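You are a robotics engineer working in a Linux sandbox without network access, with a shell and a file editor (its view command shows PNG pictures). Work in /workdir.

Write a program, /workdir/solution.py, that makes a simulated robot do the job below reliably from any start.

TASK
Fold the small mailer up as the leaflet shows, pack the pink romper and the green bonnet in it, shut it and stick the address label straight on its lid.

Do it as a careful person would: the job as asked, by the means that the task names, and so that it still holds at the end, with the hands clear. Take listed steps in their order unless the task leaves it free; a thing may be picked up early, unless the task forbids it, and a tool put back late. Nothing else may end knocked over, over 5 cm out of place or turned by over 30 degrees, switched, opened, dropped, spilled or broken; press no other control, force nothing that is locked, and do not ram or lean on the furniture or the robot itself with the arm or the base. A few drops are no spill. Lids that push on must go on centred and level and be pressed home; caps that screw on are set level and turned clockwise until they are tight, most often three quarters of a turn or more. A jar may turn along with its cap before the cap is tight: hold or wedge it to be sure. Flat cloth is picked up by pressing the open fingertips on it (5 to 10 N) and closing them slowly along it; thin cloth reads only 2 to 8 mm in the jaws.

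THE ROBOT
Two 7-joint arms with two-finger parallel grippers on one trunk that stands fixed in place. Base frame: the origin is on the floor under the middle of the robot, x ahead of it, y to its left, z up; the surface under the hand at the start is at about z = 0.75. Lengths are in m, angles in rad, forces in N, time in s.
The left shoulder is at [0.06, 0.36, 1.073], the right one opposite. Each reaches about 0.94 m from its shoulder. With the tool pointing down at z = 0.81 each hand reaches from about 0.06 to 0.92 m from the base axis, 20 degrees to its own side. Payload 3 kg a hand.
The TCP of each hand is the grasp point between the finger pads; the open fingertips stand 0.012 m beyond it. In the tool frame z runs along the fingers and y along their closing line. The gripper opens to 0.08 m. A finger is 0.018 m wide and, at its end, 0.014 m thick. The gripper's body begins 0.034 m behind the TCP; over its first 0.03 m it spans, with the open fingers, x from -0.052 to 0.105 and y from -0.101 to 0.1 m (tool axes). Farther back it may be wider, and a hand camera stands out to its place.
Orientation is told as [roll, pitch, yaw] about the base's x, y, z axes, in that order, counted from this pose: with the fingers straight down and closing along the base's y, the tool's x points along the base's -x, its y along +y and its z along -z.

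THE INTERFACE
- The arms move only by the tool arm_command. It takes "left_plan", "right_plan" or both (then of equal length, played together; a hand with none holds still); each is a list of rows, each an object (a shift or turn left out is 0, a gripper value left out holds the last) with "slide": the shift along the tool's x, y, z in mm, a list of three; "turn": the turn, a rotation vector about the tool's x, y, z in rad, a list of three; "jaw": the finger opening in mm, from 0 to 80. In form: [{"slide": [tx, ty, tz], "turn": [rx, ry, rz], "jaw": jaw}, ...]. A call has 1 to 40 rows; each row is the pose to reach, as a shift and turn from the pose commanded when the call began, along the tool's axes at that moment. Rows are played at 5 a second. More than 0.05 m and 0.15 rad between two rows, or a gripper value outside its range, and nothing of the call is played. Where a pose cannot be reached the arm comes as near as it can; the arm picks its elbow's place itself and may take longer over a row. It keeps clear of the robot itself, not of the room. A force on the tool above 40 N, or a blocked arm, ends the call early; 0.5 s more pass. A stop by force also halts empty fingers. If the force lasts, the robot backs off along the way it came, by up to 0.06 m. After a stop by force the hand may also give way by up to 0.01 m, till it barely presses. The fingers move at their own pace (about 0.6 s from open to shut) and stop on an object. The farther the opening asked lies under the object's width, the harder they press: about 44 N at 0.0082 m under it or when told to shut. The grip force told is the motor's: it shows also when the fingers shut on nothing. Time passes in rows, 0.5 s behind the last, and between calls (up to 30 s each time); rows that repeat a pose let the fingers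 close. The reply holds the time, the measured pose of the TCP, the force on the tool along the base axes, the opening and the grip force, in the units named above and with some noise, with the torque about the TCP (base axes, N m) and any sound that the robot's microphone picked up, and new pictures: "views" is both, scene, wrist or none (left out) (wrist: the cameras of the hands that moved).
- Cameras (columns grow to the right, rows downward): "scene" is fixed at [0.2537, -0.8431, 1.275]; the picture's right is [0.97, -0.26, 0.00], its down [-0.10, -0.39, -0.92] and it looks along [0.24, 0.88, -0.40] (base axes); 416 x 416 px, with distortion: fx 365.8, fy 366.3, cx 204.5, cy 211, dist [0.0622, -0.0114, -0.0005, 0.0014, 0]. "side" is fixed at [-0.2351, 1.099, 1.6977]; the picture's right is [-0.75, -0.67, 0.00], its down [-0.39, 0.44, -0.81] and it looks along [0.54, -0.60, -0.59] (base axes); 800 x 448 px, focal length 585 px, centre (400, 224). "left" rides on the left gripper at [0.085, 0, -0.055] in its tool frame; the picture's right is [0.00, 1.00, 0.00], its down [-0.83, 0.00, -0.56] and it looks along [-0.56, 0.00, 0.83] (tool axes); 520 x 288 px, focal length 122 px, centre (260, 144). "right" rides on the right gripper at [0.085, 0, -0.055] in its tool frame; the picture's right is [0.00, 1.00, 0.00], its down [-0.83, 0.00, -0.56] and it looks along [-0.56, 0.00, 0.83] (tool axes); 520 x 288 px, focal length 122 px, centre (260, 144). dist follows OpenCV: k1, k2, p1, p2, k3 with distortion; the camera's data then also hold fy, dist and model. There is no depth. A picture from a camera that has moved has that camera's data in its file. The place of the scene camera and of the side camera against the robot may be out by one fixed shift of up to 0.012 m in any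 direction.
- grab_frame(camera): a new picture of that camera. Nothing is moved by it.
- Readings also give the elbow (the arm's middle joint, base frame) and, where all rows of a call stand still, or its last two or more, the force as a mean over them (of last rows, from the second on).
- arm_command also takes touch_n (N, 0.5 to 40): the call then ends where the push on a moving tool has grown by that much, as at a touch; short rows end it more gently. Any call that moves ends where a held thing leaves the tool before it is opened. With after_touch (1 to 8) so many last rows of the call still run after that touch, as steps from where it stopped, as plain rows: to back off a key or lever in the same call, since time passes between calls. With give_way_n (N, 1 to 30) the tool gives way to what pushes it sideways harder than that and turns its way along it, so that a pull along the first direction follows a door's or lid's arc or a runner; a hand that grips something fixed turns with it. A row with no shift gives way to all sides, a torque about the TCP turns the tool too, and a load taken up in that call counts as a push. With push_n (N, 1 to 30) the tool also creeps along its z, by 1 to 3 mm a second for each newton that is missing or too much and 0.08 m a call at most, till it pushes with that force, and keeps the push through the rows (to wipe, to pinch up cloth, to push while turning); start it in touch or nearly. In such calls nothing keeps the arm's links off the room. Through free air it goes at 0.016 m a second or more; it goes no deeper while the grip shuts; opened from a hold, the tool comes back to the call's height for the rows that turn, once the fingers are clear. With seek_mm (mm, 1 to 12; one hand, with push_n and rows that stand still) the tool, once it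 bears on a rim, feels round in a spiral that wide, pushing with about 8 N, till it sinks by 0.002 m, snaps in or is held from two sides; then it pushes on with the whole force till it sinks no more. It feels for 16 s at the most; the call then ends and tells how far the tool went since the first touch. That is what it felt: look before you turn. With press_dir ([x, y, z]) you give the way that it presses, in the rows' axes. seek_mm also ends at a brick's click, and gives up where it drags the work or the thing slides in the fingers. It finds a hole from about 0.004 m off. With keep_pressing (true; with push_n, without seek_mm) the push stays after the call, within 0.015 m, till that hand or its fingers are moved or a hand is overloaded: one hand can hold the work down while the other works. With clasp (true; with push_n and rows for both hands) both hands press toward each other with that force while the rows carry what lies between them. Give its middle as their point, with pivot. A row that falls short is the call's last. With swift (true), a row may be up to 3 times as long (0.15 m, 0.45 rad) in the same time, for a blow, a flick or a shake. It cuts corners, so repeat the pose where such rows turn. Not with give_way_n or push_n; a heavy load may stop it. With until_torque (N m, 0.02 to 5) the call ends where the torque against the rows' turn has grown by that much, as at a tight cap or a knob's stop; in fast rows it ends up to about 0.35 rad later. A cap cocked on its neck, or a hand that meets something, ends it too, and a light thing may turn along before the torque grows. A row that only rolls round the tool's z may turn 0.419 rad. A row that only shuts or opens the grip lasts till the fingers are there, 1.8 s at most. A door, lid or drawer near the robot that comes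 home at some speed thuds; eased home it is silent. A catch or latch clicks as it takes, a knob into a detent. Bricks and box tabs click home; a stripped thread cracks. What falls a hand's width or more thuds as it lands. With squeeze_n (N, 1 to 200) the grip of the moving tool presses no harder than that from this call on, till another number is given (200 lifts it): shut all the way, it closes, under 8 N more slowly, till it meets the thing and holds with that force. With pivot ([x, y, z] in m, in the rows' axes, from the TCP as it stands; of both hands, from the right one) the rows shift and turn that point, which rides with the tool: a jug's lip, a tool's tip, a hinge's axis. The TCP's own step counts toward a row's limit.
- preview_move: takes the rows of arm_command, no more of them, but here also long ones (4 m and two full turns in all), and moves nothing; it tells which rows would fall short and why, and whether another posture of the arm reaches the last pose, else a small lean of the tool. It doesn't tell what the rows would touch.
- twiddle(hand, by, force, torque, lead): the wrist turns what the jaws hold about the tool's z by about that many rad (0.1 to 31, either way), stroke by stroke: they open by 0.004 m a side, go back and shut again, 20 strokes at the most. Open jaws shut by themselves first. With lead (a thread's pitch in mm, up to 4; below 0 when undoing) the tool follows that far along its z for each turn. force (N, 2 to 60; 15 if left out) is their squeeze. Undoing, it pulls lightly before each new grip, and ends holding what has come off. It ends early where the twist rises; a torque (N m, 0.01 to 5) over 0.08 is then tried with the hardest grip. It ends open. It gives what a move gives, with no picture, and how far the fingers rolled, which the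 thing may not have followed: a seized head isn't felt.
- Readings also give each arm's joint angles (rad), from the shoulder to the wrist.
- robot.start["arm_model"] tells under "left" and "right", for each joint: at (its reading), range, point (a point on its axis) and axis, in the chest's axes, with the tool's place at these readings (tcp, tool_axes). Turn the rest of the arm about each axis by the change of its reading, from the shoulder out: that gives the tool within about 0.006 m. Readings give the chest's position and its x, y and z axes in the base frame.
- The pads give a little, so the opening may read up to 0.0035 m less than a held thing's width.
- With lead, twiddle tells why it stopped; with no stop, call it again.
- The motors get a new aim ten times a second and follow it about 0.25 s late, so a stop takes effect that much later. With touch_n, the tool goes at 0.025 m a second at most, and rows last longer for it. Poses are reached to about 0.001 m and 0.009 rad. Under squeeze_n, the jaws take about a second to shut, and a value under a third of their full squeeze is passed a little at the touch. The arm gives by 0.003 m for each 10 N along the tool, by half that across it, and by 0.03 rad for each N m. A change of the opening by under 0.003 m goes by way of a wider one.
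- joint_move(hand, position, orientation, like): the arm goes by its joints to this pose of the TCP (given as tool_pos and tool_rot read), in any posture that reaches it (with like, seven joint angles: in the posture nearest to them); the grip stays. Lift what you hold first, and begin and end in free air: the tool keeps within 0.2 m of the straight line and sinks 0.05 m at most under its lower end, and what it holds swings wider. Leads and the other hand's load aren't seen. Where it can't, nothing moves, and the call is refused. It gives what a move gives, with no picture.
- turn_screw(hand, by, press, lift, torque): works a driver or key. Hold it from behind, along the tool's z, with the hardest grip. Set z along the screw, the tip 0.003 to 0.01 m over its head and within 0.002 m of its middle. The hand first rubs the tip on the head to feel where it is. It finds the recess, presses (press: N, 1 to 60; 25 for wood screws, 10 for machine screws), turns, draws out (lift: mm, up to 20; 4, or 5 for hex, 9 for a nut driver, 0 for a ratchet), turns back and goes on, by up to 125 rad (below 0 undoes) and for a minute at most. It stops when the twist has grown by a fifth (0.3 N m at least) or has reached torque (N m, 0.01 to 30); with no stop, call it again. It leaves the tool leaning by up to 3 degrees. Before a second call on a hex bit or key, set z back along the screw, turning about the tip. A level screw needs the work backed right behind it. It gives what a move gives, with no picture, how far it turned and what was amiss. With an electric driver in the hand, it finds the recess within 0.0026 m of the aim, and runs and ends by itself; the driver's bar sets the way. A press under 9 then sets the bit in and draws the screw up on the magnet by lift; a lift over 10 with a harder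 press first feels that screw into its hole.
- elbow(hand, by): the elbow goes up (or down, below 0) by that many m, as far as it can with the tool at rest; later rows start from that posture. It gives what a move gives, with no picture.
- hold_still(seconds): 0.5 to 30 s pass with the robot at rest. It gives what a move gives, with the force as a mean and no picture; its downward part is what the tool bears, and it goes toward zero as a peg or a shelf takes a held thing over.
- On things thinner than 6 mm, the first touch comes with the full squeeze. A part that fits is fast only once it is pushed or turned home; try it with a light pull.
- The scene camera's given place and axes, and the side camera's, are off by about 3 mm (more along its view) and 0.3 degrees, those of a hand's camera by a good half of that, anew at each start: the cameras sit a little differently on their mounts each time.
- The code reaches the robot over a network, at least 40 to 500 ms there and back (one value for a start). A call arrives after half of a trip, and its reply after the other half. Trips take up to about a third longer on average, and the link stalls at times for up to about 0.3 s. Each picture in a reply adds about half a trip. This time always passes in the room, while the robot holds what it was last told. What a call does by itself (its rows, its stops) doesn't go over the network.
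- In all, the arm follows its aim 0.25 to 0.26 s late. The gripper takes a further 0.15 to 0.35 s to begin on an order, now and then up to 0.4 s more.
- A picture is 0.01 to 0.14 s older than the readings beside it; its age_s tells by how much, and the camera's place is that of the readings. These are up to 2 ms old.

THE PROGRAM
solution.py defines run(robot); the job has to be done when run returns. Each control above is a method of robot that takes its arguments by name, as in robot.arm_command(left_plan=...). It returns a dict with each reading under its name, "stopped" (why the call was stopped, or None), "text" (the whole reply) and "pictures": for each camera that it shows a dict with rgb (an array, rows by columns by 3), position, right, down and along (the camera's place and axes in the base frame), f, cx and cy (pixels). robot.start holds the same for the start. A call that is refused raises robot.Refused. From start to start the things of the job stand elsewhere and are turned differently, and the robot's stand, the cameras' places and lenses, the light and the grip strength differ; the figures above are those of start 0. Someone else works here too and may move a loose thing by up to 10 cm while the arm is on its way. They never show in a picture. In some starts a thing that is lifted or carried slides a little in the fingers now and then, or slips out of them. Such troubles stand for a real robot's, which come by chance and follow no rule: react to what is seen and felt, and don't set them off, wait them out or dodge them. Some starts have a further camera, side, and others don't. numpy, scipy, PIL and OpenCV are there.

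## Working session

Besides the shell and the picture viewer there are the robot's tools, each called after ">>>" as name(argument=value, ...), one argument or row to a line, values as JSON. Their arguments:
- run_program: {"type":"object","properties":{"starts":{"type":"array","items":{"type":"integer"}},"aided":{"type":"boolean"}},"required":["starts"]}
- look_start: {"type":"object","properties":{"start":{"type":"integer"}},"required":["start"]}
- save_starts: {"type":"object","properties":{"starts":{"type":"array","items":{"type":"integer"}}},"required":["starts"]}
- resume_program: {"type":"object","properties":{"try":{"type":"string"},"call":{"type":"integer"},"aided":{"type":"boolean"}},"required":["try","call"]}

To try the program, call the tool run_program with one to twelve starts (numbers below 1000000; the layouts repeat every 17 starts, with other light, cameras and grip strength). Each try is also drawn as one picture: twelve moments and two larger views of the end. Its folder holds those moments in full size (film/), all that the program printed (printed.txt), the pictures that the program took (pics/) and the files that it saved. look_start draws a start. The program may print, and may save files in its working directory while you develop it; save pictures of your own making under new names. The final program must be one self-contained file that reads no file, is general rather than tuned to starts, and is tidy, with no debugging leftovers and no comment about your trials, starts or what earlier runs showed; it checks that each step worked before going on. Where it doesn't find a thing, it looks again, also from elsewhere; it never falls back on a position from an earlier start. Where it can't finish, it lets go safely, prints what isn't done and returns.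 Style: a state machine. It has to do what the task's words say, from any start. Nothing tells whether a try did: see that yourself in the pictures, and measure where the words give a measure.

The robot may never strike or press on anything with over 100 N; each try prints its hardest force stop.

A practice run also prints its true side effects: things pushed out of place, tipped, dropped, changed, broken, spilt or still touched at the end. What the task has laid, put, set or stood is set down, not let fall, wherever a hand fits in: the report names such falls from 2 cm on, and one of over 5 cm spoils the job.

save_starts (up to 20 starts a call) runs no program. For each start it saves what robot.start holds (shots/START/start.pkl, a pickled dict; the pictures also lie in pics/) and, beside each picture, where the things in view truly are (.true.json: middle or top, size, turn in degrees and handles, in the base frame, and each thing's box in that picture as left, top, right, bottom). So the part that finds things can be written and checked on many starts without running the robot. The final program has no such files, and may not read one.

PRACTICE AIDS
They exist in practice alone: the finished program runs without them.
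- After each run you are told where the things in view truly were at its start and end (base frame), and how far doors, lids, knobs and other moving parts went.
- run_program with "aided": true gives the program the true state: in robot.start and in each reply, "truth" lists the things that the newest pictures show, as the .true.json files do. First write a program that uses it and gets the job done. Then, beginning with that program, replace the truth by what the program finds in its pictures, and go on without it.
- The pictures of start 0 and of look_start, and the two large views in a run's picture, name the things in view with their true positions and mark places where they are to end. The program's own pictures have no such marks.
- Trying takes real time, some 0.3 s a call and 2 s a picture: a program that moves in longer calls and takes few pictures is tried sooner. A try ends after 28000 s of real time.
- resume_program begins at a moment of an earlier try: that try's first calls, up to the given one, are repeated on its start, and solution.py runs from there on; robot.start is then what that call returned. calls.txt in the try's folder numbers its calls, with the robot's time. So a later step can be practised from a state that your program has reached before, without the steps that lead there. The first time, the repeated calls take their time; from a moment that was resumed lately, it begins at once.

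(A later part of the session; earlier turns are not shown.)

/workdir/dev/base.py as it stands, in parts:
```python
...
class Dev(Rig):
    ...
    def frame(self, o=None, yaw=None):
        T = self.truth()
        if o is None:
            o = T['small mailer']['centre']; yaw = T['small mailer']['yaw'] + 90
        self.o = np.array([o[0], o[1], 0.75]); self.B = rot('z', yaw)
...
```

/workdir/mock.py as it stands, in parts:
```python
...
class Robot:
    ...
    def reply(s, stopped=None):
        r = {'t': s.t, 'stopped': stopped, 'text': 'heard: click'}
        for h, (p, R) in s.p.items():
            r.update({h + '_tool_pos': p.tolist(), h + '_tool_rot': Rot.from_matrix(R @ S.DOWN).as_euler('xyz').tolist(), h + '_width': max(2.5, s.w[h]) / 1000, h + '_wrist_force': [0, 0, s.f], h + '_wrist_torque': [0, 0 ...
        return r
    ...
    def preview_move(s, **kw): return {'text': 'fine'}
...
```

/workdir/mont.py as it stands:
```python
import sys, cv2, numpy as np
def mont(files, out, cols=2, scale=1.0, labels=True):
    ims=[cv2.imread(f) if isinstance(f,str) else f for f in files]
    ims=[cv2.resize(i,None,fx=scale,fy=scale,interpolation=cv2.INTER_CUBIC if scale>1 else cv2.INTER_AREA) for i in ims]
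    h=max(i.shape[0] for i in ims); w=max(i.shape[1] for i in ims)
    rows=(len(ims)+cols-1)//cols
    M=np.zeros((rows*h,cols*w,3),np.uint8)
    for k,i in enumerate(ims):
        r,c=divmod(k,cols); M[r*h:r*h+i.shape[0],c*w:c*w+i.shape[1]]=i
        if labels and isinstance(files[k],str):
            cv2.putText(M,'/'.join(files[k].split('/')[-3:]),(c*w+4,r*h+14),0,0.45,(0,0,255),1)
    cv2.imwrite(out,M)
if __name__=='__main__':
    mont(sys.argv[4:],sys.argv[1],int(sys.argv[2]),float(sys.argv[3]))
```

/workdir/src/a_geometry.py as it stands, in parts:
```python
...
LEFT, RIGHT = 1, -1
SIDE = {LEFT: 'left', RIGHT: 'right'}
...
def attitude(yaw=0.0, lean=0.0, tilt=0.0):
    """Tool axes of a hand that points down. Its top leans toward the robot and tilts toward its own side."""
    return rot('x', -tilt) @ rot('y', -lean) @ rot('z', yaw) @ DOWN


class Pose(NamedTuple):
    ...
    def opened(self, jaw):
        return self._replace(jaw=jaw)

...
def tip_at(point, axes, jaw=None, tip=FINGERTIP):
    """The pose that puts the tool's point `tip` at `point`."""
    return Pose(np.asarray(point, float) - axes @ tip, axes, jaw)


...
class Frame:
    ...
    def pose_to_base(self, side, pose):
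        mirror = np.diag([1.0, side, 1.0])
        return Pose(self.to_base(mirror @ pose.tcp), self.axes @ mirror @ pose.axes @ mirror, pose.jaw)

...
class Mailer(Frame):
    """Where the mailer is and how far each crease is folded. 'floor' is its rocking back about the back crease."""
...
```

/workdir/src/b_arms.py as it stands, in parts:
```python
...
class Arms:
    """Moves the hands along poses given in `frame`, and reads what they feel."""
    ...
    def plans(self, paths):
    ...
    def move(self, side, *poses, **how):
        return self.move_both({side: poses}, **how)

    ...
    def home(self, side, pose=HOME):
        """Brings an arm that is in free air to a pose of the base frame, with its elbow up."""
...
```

```bash
cd /workdir && cat > tr.sh <<'EOF'
#!/bin/bash
# tr.sh RUN FROM [TO]: compact trace
sed -n "/$2/,/${3:-NEVER}/p" runs/$1/trace.txt | sed -E 's/ (lbe|lfe|rbe|rfe|li|lo|lt|ri|ro|rt)-?[0-9]+\b//g; s/: the force on the tool changed by as much as was asked[^[]*/ touch /; s/F\((-?[01]) (-?[01]) (-?[01])\)//g; s/look_from_above/lfa/' | grep -v "lfa.*joint_move" | cut -c1-${W:-200}
EOF
chmod +x tr.sh; ./tr.sh 065_start9 '== pack_romper'; echo; ./tr.sh 064_start0 '== raise_front'; ./tr.sh 064_start3 '== push_in' 'raise_back:'; tail -4 runs/064_start0/joints.txt
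```

```text
== pack_romper call 220 t=445 wall 0
221 t447 seek_garment:1317  L(581.1 281.4 259.9)w0.0  [fr90 tu-1 box(552 -36 0) y1 t0]
   GARMENT pink got [525. 275. -85.] true ([0.526, 0.274, 0.758], -83.0, 0)
223 t0 pick_garment:1328 preview_move every row is in reach
224 t452 pick_garment:1333  L(-0.2 47.3 39.8)w77.9  [lbe89 tu-1 box(552 -36 0) y1 t0]
   GARMENT pink got [512. 223. -86.] true ([0.504, 0.217, 0.758], -87.0, 0)
226 t454 pick_garment:1346  L(1.0 47.6 150.0)w77.9  [lbe89 tu-1 box(552 -36 0) y1 t0]
227 t0 pick_garment:1328 preview_move every row is in reach
228 t456 pick_garment:1333  L(0.3 47.2 40.1)w77.9  [lbe89 tu-1 box(552 -36 0) y1 t0]
   GARMENT pink got [506. 224. -86.] true ([0.504, 0.217, 0.758], -87.0, 0)
230 t458 pick_garment:1337  L(-0.6 47.5 22.3)w77.9
231 t460 pick_garment:1338  L(-0.5 47.4 8.2)F(0 -1 2)w77.9 STOP stopped in row 6 (left hand) touch 
232 t466 pick_garment:1340  L(0.0 47.8 5.9)F(0 0 4)w30.1 STOP stopped in row 6 (left hand): the held thing left the tool; the commanded pose is now the measured one
233 t468 pick_garment:1340  l(0.2 48.0 5.9)F(-1 0 4)w29.8 R(443.3 -12.0 258.1)w79.7
234 t470 pick_garment:1340  L(0.2 47.4 5.4)F(-0 -2 11)w2.0
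235 t472 pick_garment:1341  L(-0.9 46.7 42.1)w2.0
236 t473 pick_garment:1343  L(-1.8 45.8 171.9)w2.0
237 t477 pack:1301  L(-9.7 16.5 171.9)w2.0  [ba86 fr90 tu-1 box(552 -36 0) y1 t0]
238 t480 pack:1304  L(-4.6 37.5 26.8)w2.0  [ba86 fr90 box(552 -36 0) y1 t0]
239 t482 pack:1305  L(-4.5 37.6 26.6)w43.7
240 t484 pack:1306  L(-30.0 40.4 176.2)w43.7  [ba86 fr90 tu-1 box(552 -36 0) y1 t0]
241 t486 pack:1307  L(-10.2 40.7 212.2)w0.2  [ba86 fr90 tu-1 box(552 -36 0) y1 t0]
   PACKED pink 3498 [([1.0, -4.0, 11.0], 0, None, None), ([-49.0, 430.0, 9.0], -81.0, 3, [0.748, 0.769])]
   LOOK 243 0.6s err(0.4 0.9 0.3) mis 0.003/0.003 fr+1 ba+1  true(551.7 -35.8 1.0) ba86 fr90 tu-1 box(552 -36 0) y1 t0
== pack_bonnet call 245 t=486 wall 79
246 t491 seek_garment:1317  L(578.5 281.5 257.1)w0.2  [fr90 tu-1 box(552 -36 0) y1 t0]
   GARMENT green got [496. 393. -80.] true ([0.495, 0.393, 0.759], -81.0, 3)
248 t0 pick_garment:1328 preview_move every row is in reach
249 t496 pick_garment:1333  L(-0.7 46.1 36.3)w78.5  [fr90 tu-1 box(552 -36 0) y1 t0]
   GARMENT green got [495. 395. -82.] true ([0.495, 0.393, 0.759], -81.0, 3)
251 t497 pick_garment:1337  L(-0.3 46.4 18.4)w78.5
252 t499 pick_garment:1338  L(0.3 46.9 8.5)F(-1 1 2)w78.5 STOP stopped in row 6 (left hand) touch 
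253 t513 pick_garment:1340  L(0.2 47.2 4.8)F(1 -2 9)w7.3
254 t514 pick_garment:1341  L(-0.3 46.2 40.0)w7.1
255 t516 pick_garment:1343  L(0.4 46.1 170.5)w7.0  [ba86 fr90 tu-1 box(552 -36 0) y1 t0]
256 t520 pack:1301  L(-12.0 14.4 167.1)w7.0  [ba86 fr90 tu-1 box(552 -36 0) y1 t0]
257 t522 pack:1304  L(-5.4 36.1 26.4)w7.0  [ba86 fr90 box(552 -36 0) y1 t0]
258 t524 pack:1305  L(-5.4 36.2 26.4)w43.8
259 t526 pack:1306  L(-29.7 39.3 172.8)w43.8  [ba86 fr90 tu-1 box(552 -36 0) y1 t0]
260 t528 pack:1307  L(-10.4 39.0 208.7)w0.1  [ba86 fr90 tu-1 box(552 -36 0) y1 t0]
   PACKED green 3356 [([1.0, -6.0, 11.0], 0, None, None), ([-0.0, 6.0, 23.0], 0, None, None)]
   LOOK 262 0.6s err(0.5 0.7 0.4) mis 0.003/0.003 fr-1 ba+1  true(551.7 -35.8 1.0) ba86 fr90 tu-1 box(552 -36 0) y1 t0
== crease_flaps call 264 t=528 wall 167
267 t536 lfa:991  L(-20.5 189.9 215.1)w0.1 R(-19.9 -189.1 215.4)w0.0  [lfe89 tu-1 box(552 -36 0) y1 t0]
   LOOK 268 0.7s err(0.1 0.9 0.4) mis 0.003/0.003 fr+1 ba-0  true(552.0 -35.7 1.1) tu-1 box(552 -36 0) y1 t0
271 t539 crease_flaps:1357 joint_move l(-25.4 256.3 258.1)w0.1  [fr90 tu-1 box(552 -36 0) y1 t0]
272 t543 hold_wall:997  R(-49.0 -81.2 79.6)w26.1  [ba86 fr90 tu-1 box(552 -36 0) y1 t0]
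273 t545 hold_wall:998  R(-48.8 -68.2 49.3)w26.1  [ba86 fr90 box(552 -36 0) y1 t0]
274 t546 hold_wall:999  R(-48.7 -68.2 49.4)w2.7  [ba86 fr90 box(552 -36 1) y1 t0]
275 t548 hold_wall:1000  R(-50.0 -68.5 49.4)w2.7  [ba86 fr90 box(552 -36 2) y1 t1]
276 t549 crease_flaps:1359  R(-49.7 -68.5 49.3)F(-2 1 7)w2.7  [ba86 fr90 box(552 -36 1) y1 t1]
277 t551 crease_flaps:1360  L(84.2 20.9 204.7)w0.1 r(-49.6 -68.5 49.3)F(-0 0 6)w2.7  [ba86 fr90 tu-1 box(552 -36 1) y1 t1]
278 t557 crease_flaps:1361  L(2.4 20.8 138.7)F(-1 1 5)w0.1 r(-50.2 -68.1 49.2)F(-2 -0 6)w2.7  [fr88 tu120 box(552 -35 0) y2 t0]
279 t558 crease_flaps:1362  L(40.6 21.2 208.0)w0.1 r(-49.5 -68.2 49.2)F(-3 -1 7)w2.7  [ba85 fr88 tu108 box(552 -35 0) y2 t0]
280 t560 crease_flaps:1363  L(60.9 101.4 278.6)w0.1 r(-49.5 -68.1 49.2)F(-1 -0 7)w2.7  [ba85 fr88 tu108 box(552 -35 0) y2 t0]
281 t564 crease_wing:1390  L(91.8 138.9 112.0)w0.1 r(-49.4 -68.1 49.2)F(-3 -1 7)w2.7  [ba86 fr88 box(552 -35 0) y2 t0]
282 t569 crease_wing:1391  L(15.9 66.4 100.7)F(-2 0 -0)w0.1 r(-49.0 -68.3 49.2)F(1 -0 5)w2.7  [fr88 lw141 box(553 -36 0) y2 t0]
283 t571 crease_wing:1393  L(26.9 59.3 104.9)w0.1 r(-48.7 -68.7 49.1)F(0 -1 4)w2.7  [fr88 lw161 tu108 box(553 -36 0) y2 t0]
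284 t592 crease_wing:1394 hold_still r(-48.8 -68.8 49.0)F(0 -1 6)w2.7  [fr88 lw161 tu106 box(553 -36 0) y2 t0]
285 t594 crease_wing:1396  L(26.7 189.2 160.1)w0.1 r(-49.0 -68.7 49.0)F(-0 -0 6)w2.7  [ba86 fr88 lw96 tu106 box(553 -36 0) y2 t0]
286 t596 let_go_wall:1007  R(-50.4 -68.5 49.1)w21.9  [ba86 fr88 lw96 box(552 -35 0) y2 t0]
287 t598 let_go_wall:1008  R(-69.1 -115.7 151.0)w21.9  [lbe89 lw96 tu62 box(552 -35 0) y2 t0]
288 t599 crease_flaps:1366  R(-99.2 -175.9 191.3)w21.9  [lbe89 lw96 tu62 box(552 -35 0) y2 t0]
291 t608 lfa:991  L(-20.6 189.4 214.9)w0.1 R(-20.0 -190.6 214.6)w0.0  [lfe89 lw96 tu62 box(552 -35 0) y2 t0]
   LOOK 292 0.8s err(-0.9 1.5 0.1) mis 0.004/0.004 ba-1 li+2 tu-4 lw+2  true(552.0 -34.7 2.2) lw96 tu62 box(552 -35 0) y2 t0
== crease_right_wing call 294 t=608 wall 363
295 t612 crease_right_wing:1375 joint_move r(-38.3 -185.5 258.1)w0.0  [lbe89 lw96 tu62 box(552 -35 0) y2 t0]
296 t614 crease_right_wing:1376  L(-50.1 50.4 76.3)w40.0  [ba86 fr88 lw96 tu62 box(552 -35 0) y2 t0]
297 t616 crease_right_wing:1377  L(-50.5 52.0 66.6)w40.0  [ba86 fr88 lw96 tu62 box(552 -35 0) y2 t0]
298 t617 crease_right_wing:1378  L(-49.6 51.8 66.4)F(-1 2 12)w39.8
299 t622 crease_wing:1390  l(-49.3 51.6 66.4)F(-2 4 14)w39.9 R(93.4 -139.0 115.0)w0.0  [ba86 fr88 lw96 box(552 -35 0) y2 t0]
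300 t627 crease_wing:1391  l(-48.7 51.2 66.3)F(-2 4 15)w39.9 R(18.0 -67.1 102.2)F(-1 -2 -0)w0.0  [fr89 rw151 box(552 -35 0) y2 t0]
301 t629 crease_wing:1393  l(-48.6 51.1 66.3)F(-1 3 14)w39.9 R(28.5 -60.5 105.7)w0.0  [fr89 rw163 box(553 -35 1) y2 t0]
302 t650 crease_wing:1394 hold_still l(-48.5 50.9 66.3)F(0 2 14)w39.9  [fr89 rw162 box(553 -35 1) y2 t0]
303 t652 crease_wing:1396  l(-48.6 50.8 66.3)F(-1 2 14)w39.9 R(28.2 -189.4 160.3)w0.0  [ba89 fr89 lw96 rw97 tu61 box(553 -35 1) y2 t0]
304 t654 crease_right_wing:1380  L(-50.2 51.6 75.7)w40.0  [ba89 fr89 lw96 rw97 tu61 box(552 -35 0) y2 t0]
305 t655 crease_right_wing:1381  L(-110.5 91.9 184.3)w40.0  [lfe89 lw96 rw97 tu61 box(552 -35 0) y2 t0]
308 t662 lfa:991  L(-19.5 189.7 215.0)F(-0 -0 -2)w0.1 R(-20.2 -189.6 215.4)w0.0  [lfe89 lw96 rw97 tu61 box(552 -35 0) y2 t0]
   LOOK 309 0.7s err(-0.3 1.3 0.5) mis 0.004/0.058 ba+2 li+1 tu-5 rw-3  true(552.0 -35.0 2.2) lw96 rw97 tu61 box(552 -35 0) y2 t0
== shut call 311 t=662 wall 452
312 t666 shut:1403 joint_move l(-19.6 255.2 258.2)w0.1  [fr89 lw96 rw97 tu61 box(552 -35 0) y2 t0]
313 t670 shut:1405  L(54.3 -0.4 177.8)w45.7  [ba89 fr89 lw96 rw97 tu61 box(552 -35 0) y2 t0]
314 t673 shut:1406  L(19.6 -0.5 146.2)F(1 1 2)w46.2  [ba91 fr89 lw96 rw97 tu87 box(552 -35 0) y2 t0]
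315 t674 shut:1408  L(18.9 -0.4 138.7)F(-0 -0 3)w46.0  [ba91 fr89 lw96 rw97 tu99 box(552 -35 0) y2 t0]
316 t676 shut:1410  L(17.1 -0.1 139.1)F(2 0 3)w42.0  [ba91 fr89 lw96 rw97 tu100 box(551 -35 0) y2 t0]
317 t677 shut:1410  L(14.9 -0.6 135.6)F(-1 -0 4)w36.2  [ba91 fr89 lw96 rw97 tu112 box(548 -36 0) y2 t0]
318 t678 shut:1410  L(11.6 -0.5 131.0)F(-1 0 5)w34.5  [ba91 fr89 lw92 rw92 tu124 box(543 -36 0) y2 t0]
319 t680 shut:1410  L(9.3 -0.3 126.4)F(1 1 3)w30.0  [ba91 fr89 lw92 rw92 tu137 box(535 -36 0) y3 t0]
320 t684 shut:1411  L(-17.3 -2.0 101.2)F(1 1 19)w30.8  [ba91 fr89 lw92 rw92 tu147 box(524 -38 0) y2 t0]
321 t687 shut:1412  L(-27.1 -2.0 88.4)F(1 0 5)w35.6 STOP stopped in row 9 (left hand): the held thing left the tool; the commanded pose is now the measured one  [ba91 fr89 lw92 rw92 tu152 box(521 -38 
322 t688 shut:1412  l(-26.0 -2.6 89.7)F(-1 1 3)w44.1 R(-22.1 -188.6 215.5)w0.0 STOP stopped in row 1 (left hand): the held thing left the tool; the commanded pose is now the measured one  [ba91 fr89 l
   REFUSED arm_command row 1 steps farther than a row can; nothing moved
!! TROUBLE a move was refused: row 1 steps farther than a row can; nothing moved
   ba91 fr89 lw92 rw92 tu153 box(519 -40 1) y2 t0

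== raise_front call 36 t=53 wall 101
37 t56 raise_front:1118  L(21.2 45.8 32.7)w79.9 R(-126.9 -104.9 9.1)w79.7
38 t58 raise_front:1120  L(7.2 45.6 10.1)w79.9  [ba28 fr1 box(298 101 1) y0 t0]
39 t60 raise_front:1121  L(7.3 45.7 7.5)F(4 2 12)w79.9  [ba28 fr1 box(298 101 0) y0 t0]
40 t62 raise_front:1122  L(7.3 45.7 7.3)F(0 5 26)w79.9
   LOOK 41 0.8s err(-0.4 -0.6 -0.2) mis 0.063/0.064   true(298.2 101.0 0.0) ba28 fr1 box(298 101 0) y0 t0
44 t65 touch_front_edge:1079  l(8.2 46.1 7.3)F(2 4 24)w79.9 R(-122.9 -104.8 -10.9)w79.7 | right hand out of reach, approached as far as the arm can: row 2 (row 2: the arm would meet the robot's body; 
!! TROUBLE a hand could not reach its place
   ba28 fr1 box(298 101 0) y0 t0
== push_in call 58 t=115 wall 218
59 t119 push_in:1146  L(-77.8 -1.3 33.5)w79.6  [ba28 fr82 box(355 -100 24) y0 t28]
60 t124 push_in:1147  L(106.7 -0.6 34.2)w79.6  [ba28 fr82 box(534 -101 24) y0 t28]
61 t126 push_in:1148  L(81.1 28.8 173.7)w79.6
64 t131 lfa:991  L(-19.8 189.5 214.8)w0.1 R(-19.5 -189.7 215.0)w0.2
   LOOK 65 0.7s err(-5.6 0.1 0.1) mis 0.003/0.005 fl+5 FALLBACK  true(528.0 -101.0 0.3) fr82 box(534 -101 24) y0 t28
== raise_back call 67 t=131 wall 244
68 t137 raise_back:1156  L(27.4 191.0 67.6)w66.5
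38 [0.175, 0.337, 0.387, 2.613, 0.239, 0.681, 0.342] [0.2287, 0.297, 1.3456] [-0.764, -0.51, 2.274, 2.789, -0.124, 0.012, 1.707] [-0.0409, -0.1765, 1.3209]
39 [0.18, 0.344, 0.384, 2.613, 0.234, 0.667, 0.349] [0.2276, 0.2981, 1.3453] [-0.764, -0.51, 2.274, 2.789, -0.124, 0.012, 1.707] [-0.0409, -0.1765, 1.3209]
40 [0.18, 0.346, 0.382, 2.613, 0.232, 0.667, 0.349] [0.23, 0.2956, 1.3446] [-0.764, -0.51, 2.274, 2.789, -0.124, 0.012, 1.707] [-0.0409, -0.1765, 1.3209]
44 [0.18, 0.346, 0.382, 2.613, 0.232, 0.667, 0.349] [0.23, 0.2956, 1.3446] [-0.859, -0.574, 2.37, 2.765, -0.115, -0.044, 1.716] [-0.0431, -0.1527, 1.3043]
```

```bash
cd /workdir && sed -i "s/^_ab = .*/_ab = lambda n: ''.join(w[0] for w in n.split()) if ' ' in n else {'lid': 'LID'}.get(n, n[:2])/" dev/harness.py && sed -n '/== shut/,$p' runs/065_start9/trace.txt | sed -E 's/ (lbe|lfe|rbe|rfe|lo|lt|ri|ro|rt)-?[0-9]+\b//g' | cut -c1-150; grep -n "def shut" -A48 dev/steps2.py | head -120; ls runs/065_start9/film; cat runs/054_start9/printed.txt | tail -32 | cut -c1-170
```

```text
== shut call 311 t=662 wall 452
312 t666 shut:1403 joint_move l(-19.6 255.2 258.2)F(0 -0 1)w0.1  [fr89 lw96 li-1 rw97 tu61 box(552 -35 0) y2 t0]
313 t670 shut:1405  L(54.3 -0.4 177.8)F(-1 -0 0)w45.7  [ba89 fr89 li92 lw96 li-1 rw97 tu61 box(552 -35 0) y2 t0]
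314 t673 shut:1406  L(19.6 -0.5 146.2)F(1 1 2)w46.2  [ba91 fr89 li92 lw96 li9 rw97 tu87 box(552 -35 0) y2 t0]
315 t674 shut:1408  L(18.9 -0.4 138.7)F(-0 -0 3)w46.0  [ba91 fr89 li92 lw96 li8 rw97 tu99 box(552 -35 0) y2 t0]
316 t676 shut:1410  L(17.1 -0.1 139.1)F(2 0 3)w42.0  [ba91 fr89 li92 lw96 li10 rw97 tu100 box(551 -35 0) y2 t0]
317 t677 shut:1410  L(14.9 -0.6 135.6)F(-1 -0 4)w36.2  [ba91 fr89 li92 lw96 li11 rw97 tu112 box(548 -36 0) y2 t0]
318 t678 shut:1410  L(11.6 -0.5 131.0)F(-1 0 5)w34.5  [ba91 fr89 li92 lw92 li10 rw92 tu124 box(543 -36 0) y2 t0]
319 t680 shut:1410  L(9.3 -0.3 126.4)F(1 1 3)w30.0  [ba91 fr89 li92 lw92 li6 rw92 tu137 box(535 -36 0) y3 t0]
320 t684 shut:1411  L(-17.3 -2.0 101.2)F(1 1 19)w30.8  [ba91 fr89 li92 lw92 li29 rw92 tu147 box(524 -38 0) y2 t0]
321 t687 shut:1412  L(-27.1 -2.0 88.4)F(1 0 5)w35.6 STOP stopped in row 9 (left hand): the held thing left the tool; the commanded pose is now the mea
322 t688 shut:1412  l(-26.0 -2.6 89.7)F(-1 1 3)w44.1 R(-22.1 -188.6 215.5)F(-0 -0 -0)w0.0 STOP stopped in row 1 (left hand): the held thing left the t
   REFUSED arm_command row 1 steps farther than a row can; nothing moved
!! TROUBLE a move was refused: row 1 steps farther than a row can; nothing moved
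   ba91 fr89 li92 lw92 li43 rw92 tu153 box(519 -40 1) y2 t0
61:def shut_path(s, J=32, y=0):
62-    rear=lambda ph,a,lean,j=J,n=0: (lid_point(ph,93.5-a,1.25+n)+[0,y,0],aim(s,-90,lean),j,(0,j/2+1.3,12))
63-    L=[rear(0,-50,-20,n=12),rear(0,-14,-20,n=14),rear(0,4,-20,n=14),rear(0,9,-20,n=6)]
64-    W=[rear(6,12,-20),rear(10,18,-20),rear(13,25,-19),rear(15,33,-17)]
65-    C=[rear(ph,33,ph-33) for ph in (22,30,38,46,52,58)]+[rear(63,33,24)]
66-    O=[rear(63+1.2*k,33,24-3*k,J+4*k) for k in range(1,9)]
67-    Q=[rear(ph,a,0,J+32,n) for ph,a,n in ((78,31,0),(84,29,0),(90,27,0),(90,27,-3))]
68-    return L,W,C,O,Q
69:def shut(g, s=1):
70-    A=lambda P: [at(g,s,*q) for q in P]; L,W,C,O,Q=shut_path(s); cams=(HAND[s],)
71-    mv(g,s,A([shift(L[0],(-40,30,40)),L[0],L[1]])+STILL*2,'s0')
72-    mv(g,s,A(L[2:])+STILL,'land',step=0.006); g.look('',cams)
73-    mv(g,s,A(W[:2])+STILL,'w10',step=0.004); g.look('',cams)
74-    mv(g,s,A(W[2:])+STILL,'w15',step=0.004); g.look('',cams)
75-    mv(g,s,A(C[:3])+STILL,'c38',step=0.005); g.look('',cams)
76-    mv(g,s,A(C[3:])+STILL,'c63',step=0.005); g.look('',cams); joints(g)
77-    mv(g,s,A(O)+STILL*2,'open',must=False); g.look('',cams)
78-    mv(g,s,A(Q)+STILL*2,'p90',step=0.005); g.look('',cams)
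79-    mv(g,s,[rel(g,s,(0,0,12))]+STILL*3,step=0.003); g.look('eased',cams)
80-    mv(g,s,A(Q[-2:])+STILL*2,'p90',step=0.005); hold(g,20)
81-    mv(g,s,[rel(g,s,(0,0,30)),rel(g,s,(0,20,110))],step=0.02); g.look('rest',cams+('side',))
00_0s.png
01_30s.png
02_78s.png
03_130s.png
04_180s.png
05_232s.png
06_272s.png
07_358s.png
08_456s.png
09_530s.png
10_609s.png
11_689s.png
s0 t=574 l(47.8 1.1 179.6) F(-0.0 -0.1 0.6) w31.7 g0
land t=576 l(39.9 1.1 157.4) F(0.3 -0.1 3.1) w32.1 g0
  LOOK  bw=88 fw=88 lbe=89 liw=92 llw=86 low=90 lwt=88 l=3 rlw=90 rwt=83 tf=87 box[0.0, 0.0, 1.0] yaw1 tilt0
w10 t=579 l(20.9 1.0 147.9) F(0.3 0.2 3.1) w32.1 g0
  LOOK  bw=90 fw=88 liw=92 llw=86 low=90 lwt=88 l=9 rlw=90 row=90 rwt=83 tf=96 box[-3.0, 0.0, 1.0] yaw1 tilt0
w15 t=581 l(18.1 0.7 132.2) F(1.1 0.9 5.1) w32.1 g2
  LOOK  bw=91 fw=88 liw=92 llw=86 low=90 lwt=87 l=10 rlw=90 row=90 rwt=83 tf=124 box[-3.0, 0.0, 1.0] yaw1 tilt0
c38 t=584 l(-4.2 0.7 115.6) F(-0.9 -1.8 6.0) w32.6 g3
  LOOK  bw=91 fw=88 lfe=89 liw=92 llw=87 low=90 lwt=87 l=32 rlw=90 rwt=83 tf=127 box[-4.0, 0.0, 1.0] yaw2 tilt0
c63 t=587 l(-20.6 0.5 90.3) F(-0.5 0.0 5.0) w32.9 g4
  LOOK  bw=91 fw=88 lfe=89 liw=92 llw=88 lwt=87 l=58 riw=96 rlw=90 rwt=83 tf=126 box[-4.0, 0.0, 1.0] yaw2 tilt0
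    [0.759, 0.456, -0.072, 2.136, -0.852, 0.33, -0.056] [-0.138, 0.105, -0.026, 2.402, 1.393, 0.986, 0.396]
open t=590 l(-41.2 0.8 87.3) F(0.8 0.4 4.7) w64.3 g0
  LOOK  bw=91 fw=83 lfe=89 liw=92 llw=89 lwt=87 l=66 rfe=89 rlw=89 rwt=83 tf=101 box[-10.0, 0.0, 1.0] yaw1 tilt0
p90 t=593 l(-51.3 0.8 66.1) F(-0.9 0.5 4.7) w64.2 g0
  LOOK  bw=91 fw=82 lfe=89 liw=92 llw=89 lwt=87 l=91 rfe=89 rlw=89 rwt=83 tf=88 box[-15.0, 0.0, 1.0] yaw1 tilt0
  LOOK eased bw=91 fw=82 lfe=89 liw=92 llw=89 lwt=87 l=82 rfe=89 rlw=89 rwt=83 tf=95 box[-15.0, 0.0, 1.0] yaw1 tilt0
p90 t=597 l(-51.2 -0.1 66.9) F(-0.4 1.8 3.0) w64.2 g0
  LOOK rest bw=91 fw=82 lfe=89 liw=92 llw=89 low=90 lwt=87 l=84 rlw=89 rwt=83 tf=94 box[-15.0, -1.0, 1.0] yaw1 tilt0
FRAME [ 0.5516 -0.0351] 1.37
```

```bash
cd /workdir && ls runs/065_start9/pics | tail -8 && python3 mont.py v/a.png 2 1.4 runs/065_start9/pics/32[3-9]_scene.png runs/065_start9/film/11_689s.png runs/065_start9/pics/32[3-9]_left.png runs/065_start9/pics/32[3-9]_right.png
```

```text
348_scene.json
348_scene.png
361_left.json
361_left.png
362_right.json
362_right.png
363_scene.json
363_scene.png[ WARN:0@0.010] global loadsave.cpp:275 findDecoder imread_('runs/065_start9/pics/32[3-9]_scene.png'): can't open/read file: check file path/integrity
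Traceback (most recent call last):
  File "/workdir/mont.py", line 14, in <module>
    mont(sys.argv[4:],sys.argv[1],int(sys.argv[2]),float(sys.argv[3]))
    ~~~~^^^^^^^^^^^^^^^^^^^^^^^^^^^^^^^^^^^^^^^^^^^^^^^^^^^^^^^^^^^^^^
  File "/workdir/mont.py", line 4, in mont
    ims=[cv2.resize(i,None,fx=scale,fy=scale,interpolation=cv2.INTER_CUBIC if scale>1 else cv2.INTER_AREA) for i in ims]
         ~~~~~~~~~~^^^^^^^^^^^^^^^^^^^^^^^^^^^^^^^^^^^^^^^^^^^^^^^^^^^^^^^^^^^^^^^^^^^^^^^^^^^^^^^^^^^^^^^
cv2.error: OpenCV(4.12.0) /io/opencv/modules/imgproc/src/resize.cpp:4208: error: (-215:Assertion failed) !ssize.empty() in function 'resize'
```

View /workdir/v/a.png

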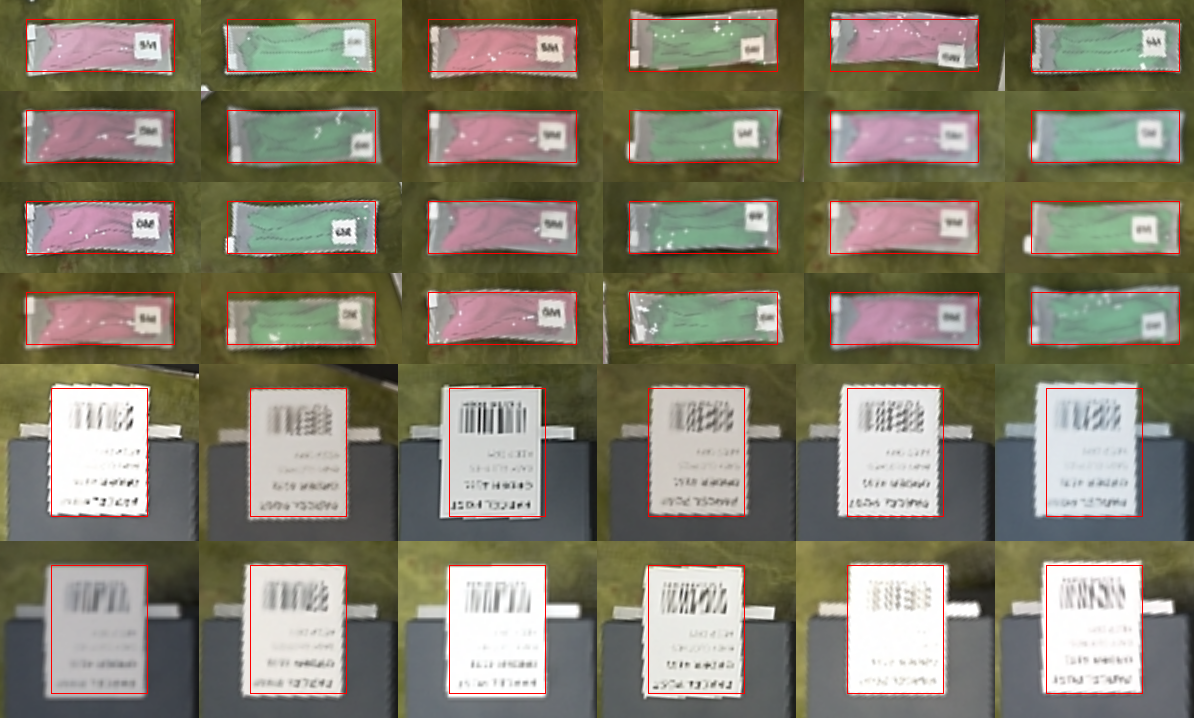

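```bash
cd /workdir && ls runs/065_start9/pics/*.png | sed 's/.*\///' | tr '\n' ' '; sed -n '218,226p;308,314p' runs/065_start9/calls.txt; tail -3 runs/065_start9/calls.txt; ls runs/062_start5/pics/*.png | sed 's/.*\///' | tail -12| tr '\n' ' '; tail -3 runs/062_start5/calls.txt; python3 mont.py v/a.png 2 1.3 runs/065_start9/pics/363_scene.png runs/065_start9/film/11_689s.png runs/065_start9/pics/361_left.png runs/065_start9/pics/362_right.png
```

```text
251_left.png 253_left.png 256_left.png 261_left.png 275_left.png 276_left.png 277_right.png 278_scene.png 280_left.png 283_left.png 295_left.png 296_left.png 297_right.png 298_scene.png 302_left.png 303_right.png 304_scene.png 328_left.png 329_right.png 330_scene.png 346_left.png 347_right.png 348_scene.png 361_left.png 362_right.png 363_scene.png 218 444.4 s grab_frame
219 444.8 s grab_frame
220 445.1 s grab_frame
221 447.2 s arm_command
222 447.5 s grab_frame
223 448.0 s preview_move
224 452.1 s arm_command
225 452.3 s grab_frame
226 453.9 s arm_command
308 662.1 s arm_command
309 662.3 s grab_frame
310 662.6 s grab_frame
311 663.0 s grab_frame
312 665.5 s joint_move
313 669.6 s arm_command
314 673.1 s arm_command
323 688.3 s grab_frame
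324 688.6 s grab_frame
325 688.9 s grab_frame
192_left.png 193_right.png 194_scene.png 199_left.png 200_right.png 201_scene.png 222_left.png 223_right.png 224_scene.png 226_left.png 229_left.png 241_left.png 212 476.7 s arm_command
213 478.9 s arm_command
214 479.0 s grab_frame
```

View /workdir/v/a.png

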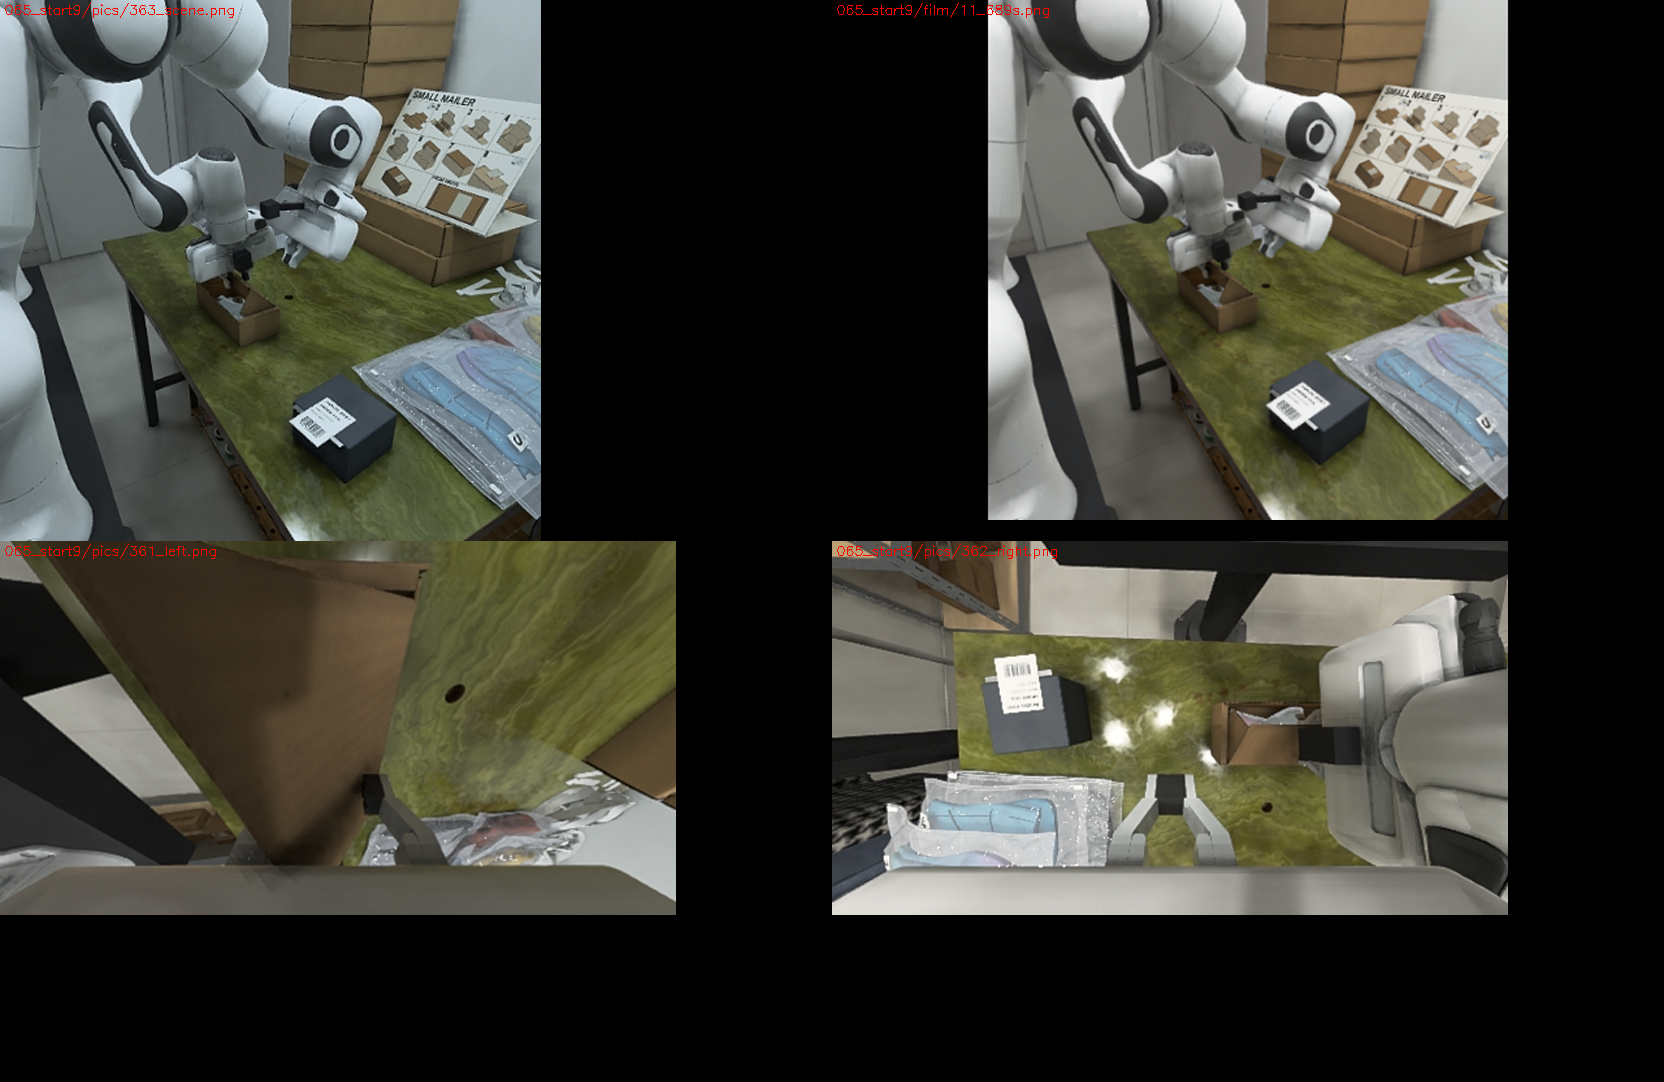

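```bash
cd /workdir
grep -o "row 2: the arm would meet the robot's body.*" runs/064_start0/trace.txt
cat > dev/x2.py <<'EOF'

def run(robot):
    arms = Arms(robot); out = open('x.txt', 'w')
    def say(*a): print(*a, file=out, flush=True)
    def js(side): return np.round(arms.reply[SIDE[side] + '_joint angles'], 2).tolist(), np.round(arms.reply[SIDE[side] + '_elbow'], 2).tolist()
    def pv(side, poses):
        rows = [arms.frame.pose_to_base(side, p.opened(80)) for p in poses]
        t = robot.preview_move(**arms.plans({side: rows}))['text']
        return t[t.find('row'):][:t[t.find('row'):].find('(')] + t[t.find('would', t.find('(')):][:60].replace('\n', ' ') if 'fall short' in t else 'ok'
    arms.frame = Mailer(298, 100)
    for s in SIDE: arms.home(s)
    def P(x, z, lean, y=105, yaw=0, tilt=0): return tip_at((x, y, z), attitude(yaw, lean, tilt), 80, (-9, 0, 12))
    arms.move(RIGHT, P(-110, 110, 22), P(-115, 30, 22), settle=1); say(js(RIGHT))
    for lean, y, yaw, tilt in ((22, 105, 0, 0), (18, 105, 0, 0), (14, 105, 0, 0), (26, 105, 0, 0), (22, 130, 0, 0), (22, 80, 0, 0)):
        for z in (-12, -6):
            say(lean, y, z, pv(RIGHT, [P(-104, 30, lean, y, yaw, tilt)] + [P(x, z, lean, y, yaw, tilt) for x in range(-104, -135, -2)]))
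    say(22, 'z', pv(RIGHT, [P(-118, z, 22) for z in range(10, -26, -2)]))
EOF
cat src/a_geometry.py src/b_arms.py src/g_paths.py dev/x2.py > solution.py
```

```text
row 2: the arm would meet the robot's body; short by 0.006 m and 0.0 rad)
```

>>> run_program(
  starts=[0],
  aided=true,
)

```text
start 0: the program ran to its end; ended at 11 s after 16 calls; force stops 0; side effects: none; picture: runs/066_start0/film.png
truly, at the start (base frame, m): small mailer middle [0.341, 0.1, 0.751], turned -88.0 degrees; pink romper middle [0.355, 0.414, 0.758], turned -3.0 degrees; small mailer inside top [0.345, 0.101, 0.753], turned -88.0 degrees; green bonnet middle [0.319, 0.537, 0.759], turned 48.0 degrees; address label middle [0.291, -0.298, 0.825], turned -80.0 degrees; bagged navy top middle [0.617, 0.527, 0.782], turned -88.0 degrees; small mailer tuck flap middle [0.577, 0.109, 0.751], turned to -0.0 degrees (shut 90.0, open 0.0); front flap middle [0.879, 0.165, 0.877], turned to 0.0 degrees (shut 0.0, open 90.0); small mailer right lid wing middle [0.505, -0.01, 0.751], turned to 0.0 degrees (shut 90.0, open 0.0); mailer leaflet middle [0.99, 0.108, 1.05], turned -90.0 degrees; small mailer lid middle [0.501, 0.106, 0.751], turned to -0.0 degrees (shut 90.0, open 0.0); bagged checked shirt middle [0.672, 0.541, 0.763], turned -89.0 degrees; front flap middle [0.873, 0.166, 0.793], turned to 0.0 degrees (shut 0.0, open 90.0); small mailer left inner wall middle [0.333, 0.307, 0.751], turned to -0.0 degrees (shut 90.0, open 0.0); small mailer right back ear middle [0.424, -0.018, 0.751], turned to 0.0 degrees (shut 90.0, open 0.0); small mailer left wall top middle [0.335, 0.272, 0.751], turned to -0.0 degrees (shut 90.0, open 0.0)
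truly, at the end (base frame, m): small mailer middle [0.341, 0.1, 0.751], turned -88.0 degrees; pink romper middle [0.355, 0.414, 0.758], turned -3.0 degrees; small mailer inside top [0.345, 0.101, 0.753], turned -88.0 degrees; green bonnet middle [0.319, 0.537, 0.759], turned 48.0 degrees; address label middle [0.291, -0.298, 0.825], turned -80.0 degrees; small mailer right front ear middle [0.266, -0.023, 0.751], turned to -0.0 degrees (shut 90.0, open 0.0); small mailer front wall middle [0.26, 0.098, 0.751], turned to 0.0 degrees (shut 90.0, open 0.0); small mailer right outer wall middle [0.346, -0.036, 0.751], turned to -0.0 degrees (shut 90.0, open 0.0); small mailer right wall top middle [0.347, -0.071, 0.751], turned to -0.0 degrees (shut 90.0, open 0.0); small mailer right inner wall middle [0.348, -0.106, 0.751], turned to -0.0 degrees (shut 90.0, open 0.0); small mailer left front ear middle [0.257, 0.219, 0.751], turned to -0.0 degrees (shut 90.0, open 0.0); small mailer right back ear middle [0.424, -0.018, 0.751], turned to 0.0 degrees (shut 90.0, open 0.0); small mailer left lid wing middle [0.496, 0.222, 0.751], turned to 0.0 degrees (shut 90.0, open 0.0); small mailer back wall middle [0.422, 0.103, 0.751], turned to -0.0 degrees (shut 90.0, open 0.0); small mailer left back ear middle [0.416, 0.224, 0.751], turned to 0.0 degrees (shut 90.0, open 0.0); small mailer lid middle [0.501, 0.106, 0.751], turned to -0.0 degrees (shut 90.0, open 0.0)
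truly, parts that move: small mailer tuck flap turns from 90 (shut) to 0 (open) degrees: -0 at the start, -0 to -0 on the way, -0 at the end; front flap turns from 0 (shut) to 90 (open) degrees: 0 at the start, 0 to 0 on the way, 0 at the end; small mailer right lid wing turns from 90 (shut) to 0 (open) degrees: 0 at the start, 0 to 0 on the way, 0 at the end; small mailer lid turns from 90 (shut) to 0 (open) degrees: -0 at the start, -0 to -0 on the way, -0 at the end; front flap turns from 0 (shut) to 90 (open) degrees: 0 at the start, 0 to 0 on the way, 0 at the end; small mailer left inner wall turns from 90 (shut) to 0 (open) degrees: -0 at the start, -0 to -0 on the way, -0 at the end; small mailer right back ear turns from 90 (shut) to 0 (open) degrees: 0 at the start, 0 to 0 on the way, 0 at the end; small mailer left wall top turns from 90 (shut) to 0 (open) degrees: -0 at the start, -0 to -0 on the way, -0 at the end
```

```bash
cd /workdir && cat runs/066_start0/x.txt
```

```text
([-0.7, -0.44, 2.15, 2.8, -0.26, 0.07, 1.77], [-0.03, -0.19, 1.34])
22 105 -12 row 9, 10, 11, 12, 13, 14, 15, 16, 17 would meet the robot's body; short by 0.005 m and 0.0 rad; n
22 105 -6 row 10, 11, 12, 13, 14, 15, 16, 17 would meet the robot's body; short by 0.004 m and 0.0 rad; n
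18 105 -12 row 9, 10, 11, 12, 13, 14, 15, 16, 17 would meet the robot's body; short by 0.004 m and 0.0 rad; n
18 105 -6 row 10, 11, 12, 13, 14, 15, 16, 17 would meet the robot's body; short by 0.004 m and 0.0 rad; n
14 105 -12 row 9, 10, 11, 12, 13, 14, 15, 16, 17 would meet the robot's body; short by 0.003 m and 0.0 rad; n
14 105 -6 row 10, 11, 12, 13, 14, 15, 16, 17 would meet the robot's body; short by 0.004 m and 0.0 rad; n
26 105 -12 row 8, 9, 10, 11, 12, 13, 14, 15, 16, 17 would meet the robot's body; short by 0.004 m and 0.0 rad; n
26 105 -6 row 10, 11, 12, 13, 14, 15, 16, 17 would meet the robot's body; short by 0.005 m and 0.0 rad; n
22 130 -12 row 9, 10, 11, 12, 13, 14, 15, 16, 17 would meet the robot's body; short by 0.005 m and 0.0 rad; n
22 130 -6 row 10, 11, 12, 13, 14, 15, 16, 17 would meet the robot's body; short by 0.004 m and 0.0 rad; n
22 80 -12 row 9, 10, 11, 12, 13, 14, 15, 16, 17 would meet the robot's body; short by 0.005 m and 0.0 rad; n
22 80 -6 row 10, 11, 12, 13, 14, 15, 16, 17 would meet the robot's body; short by 0.004 m and 0.0 rad; n
22 z row 9, 10, 11, 12, 13, 14, 15, 16, 17, 18 would meet the robot's body; short by 0.005 m and 0.0 rad; n
```

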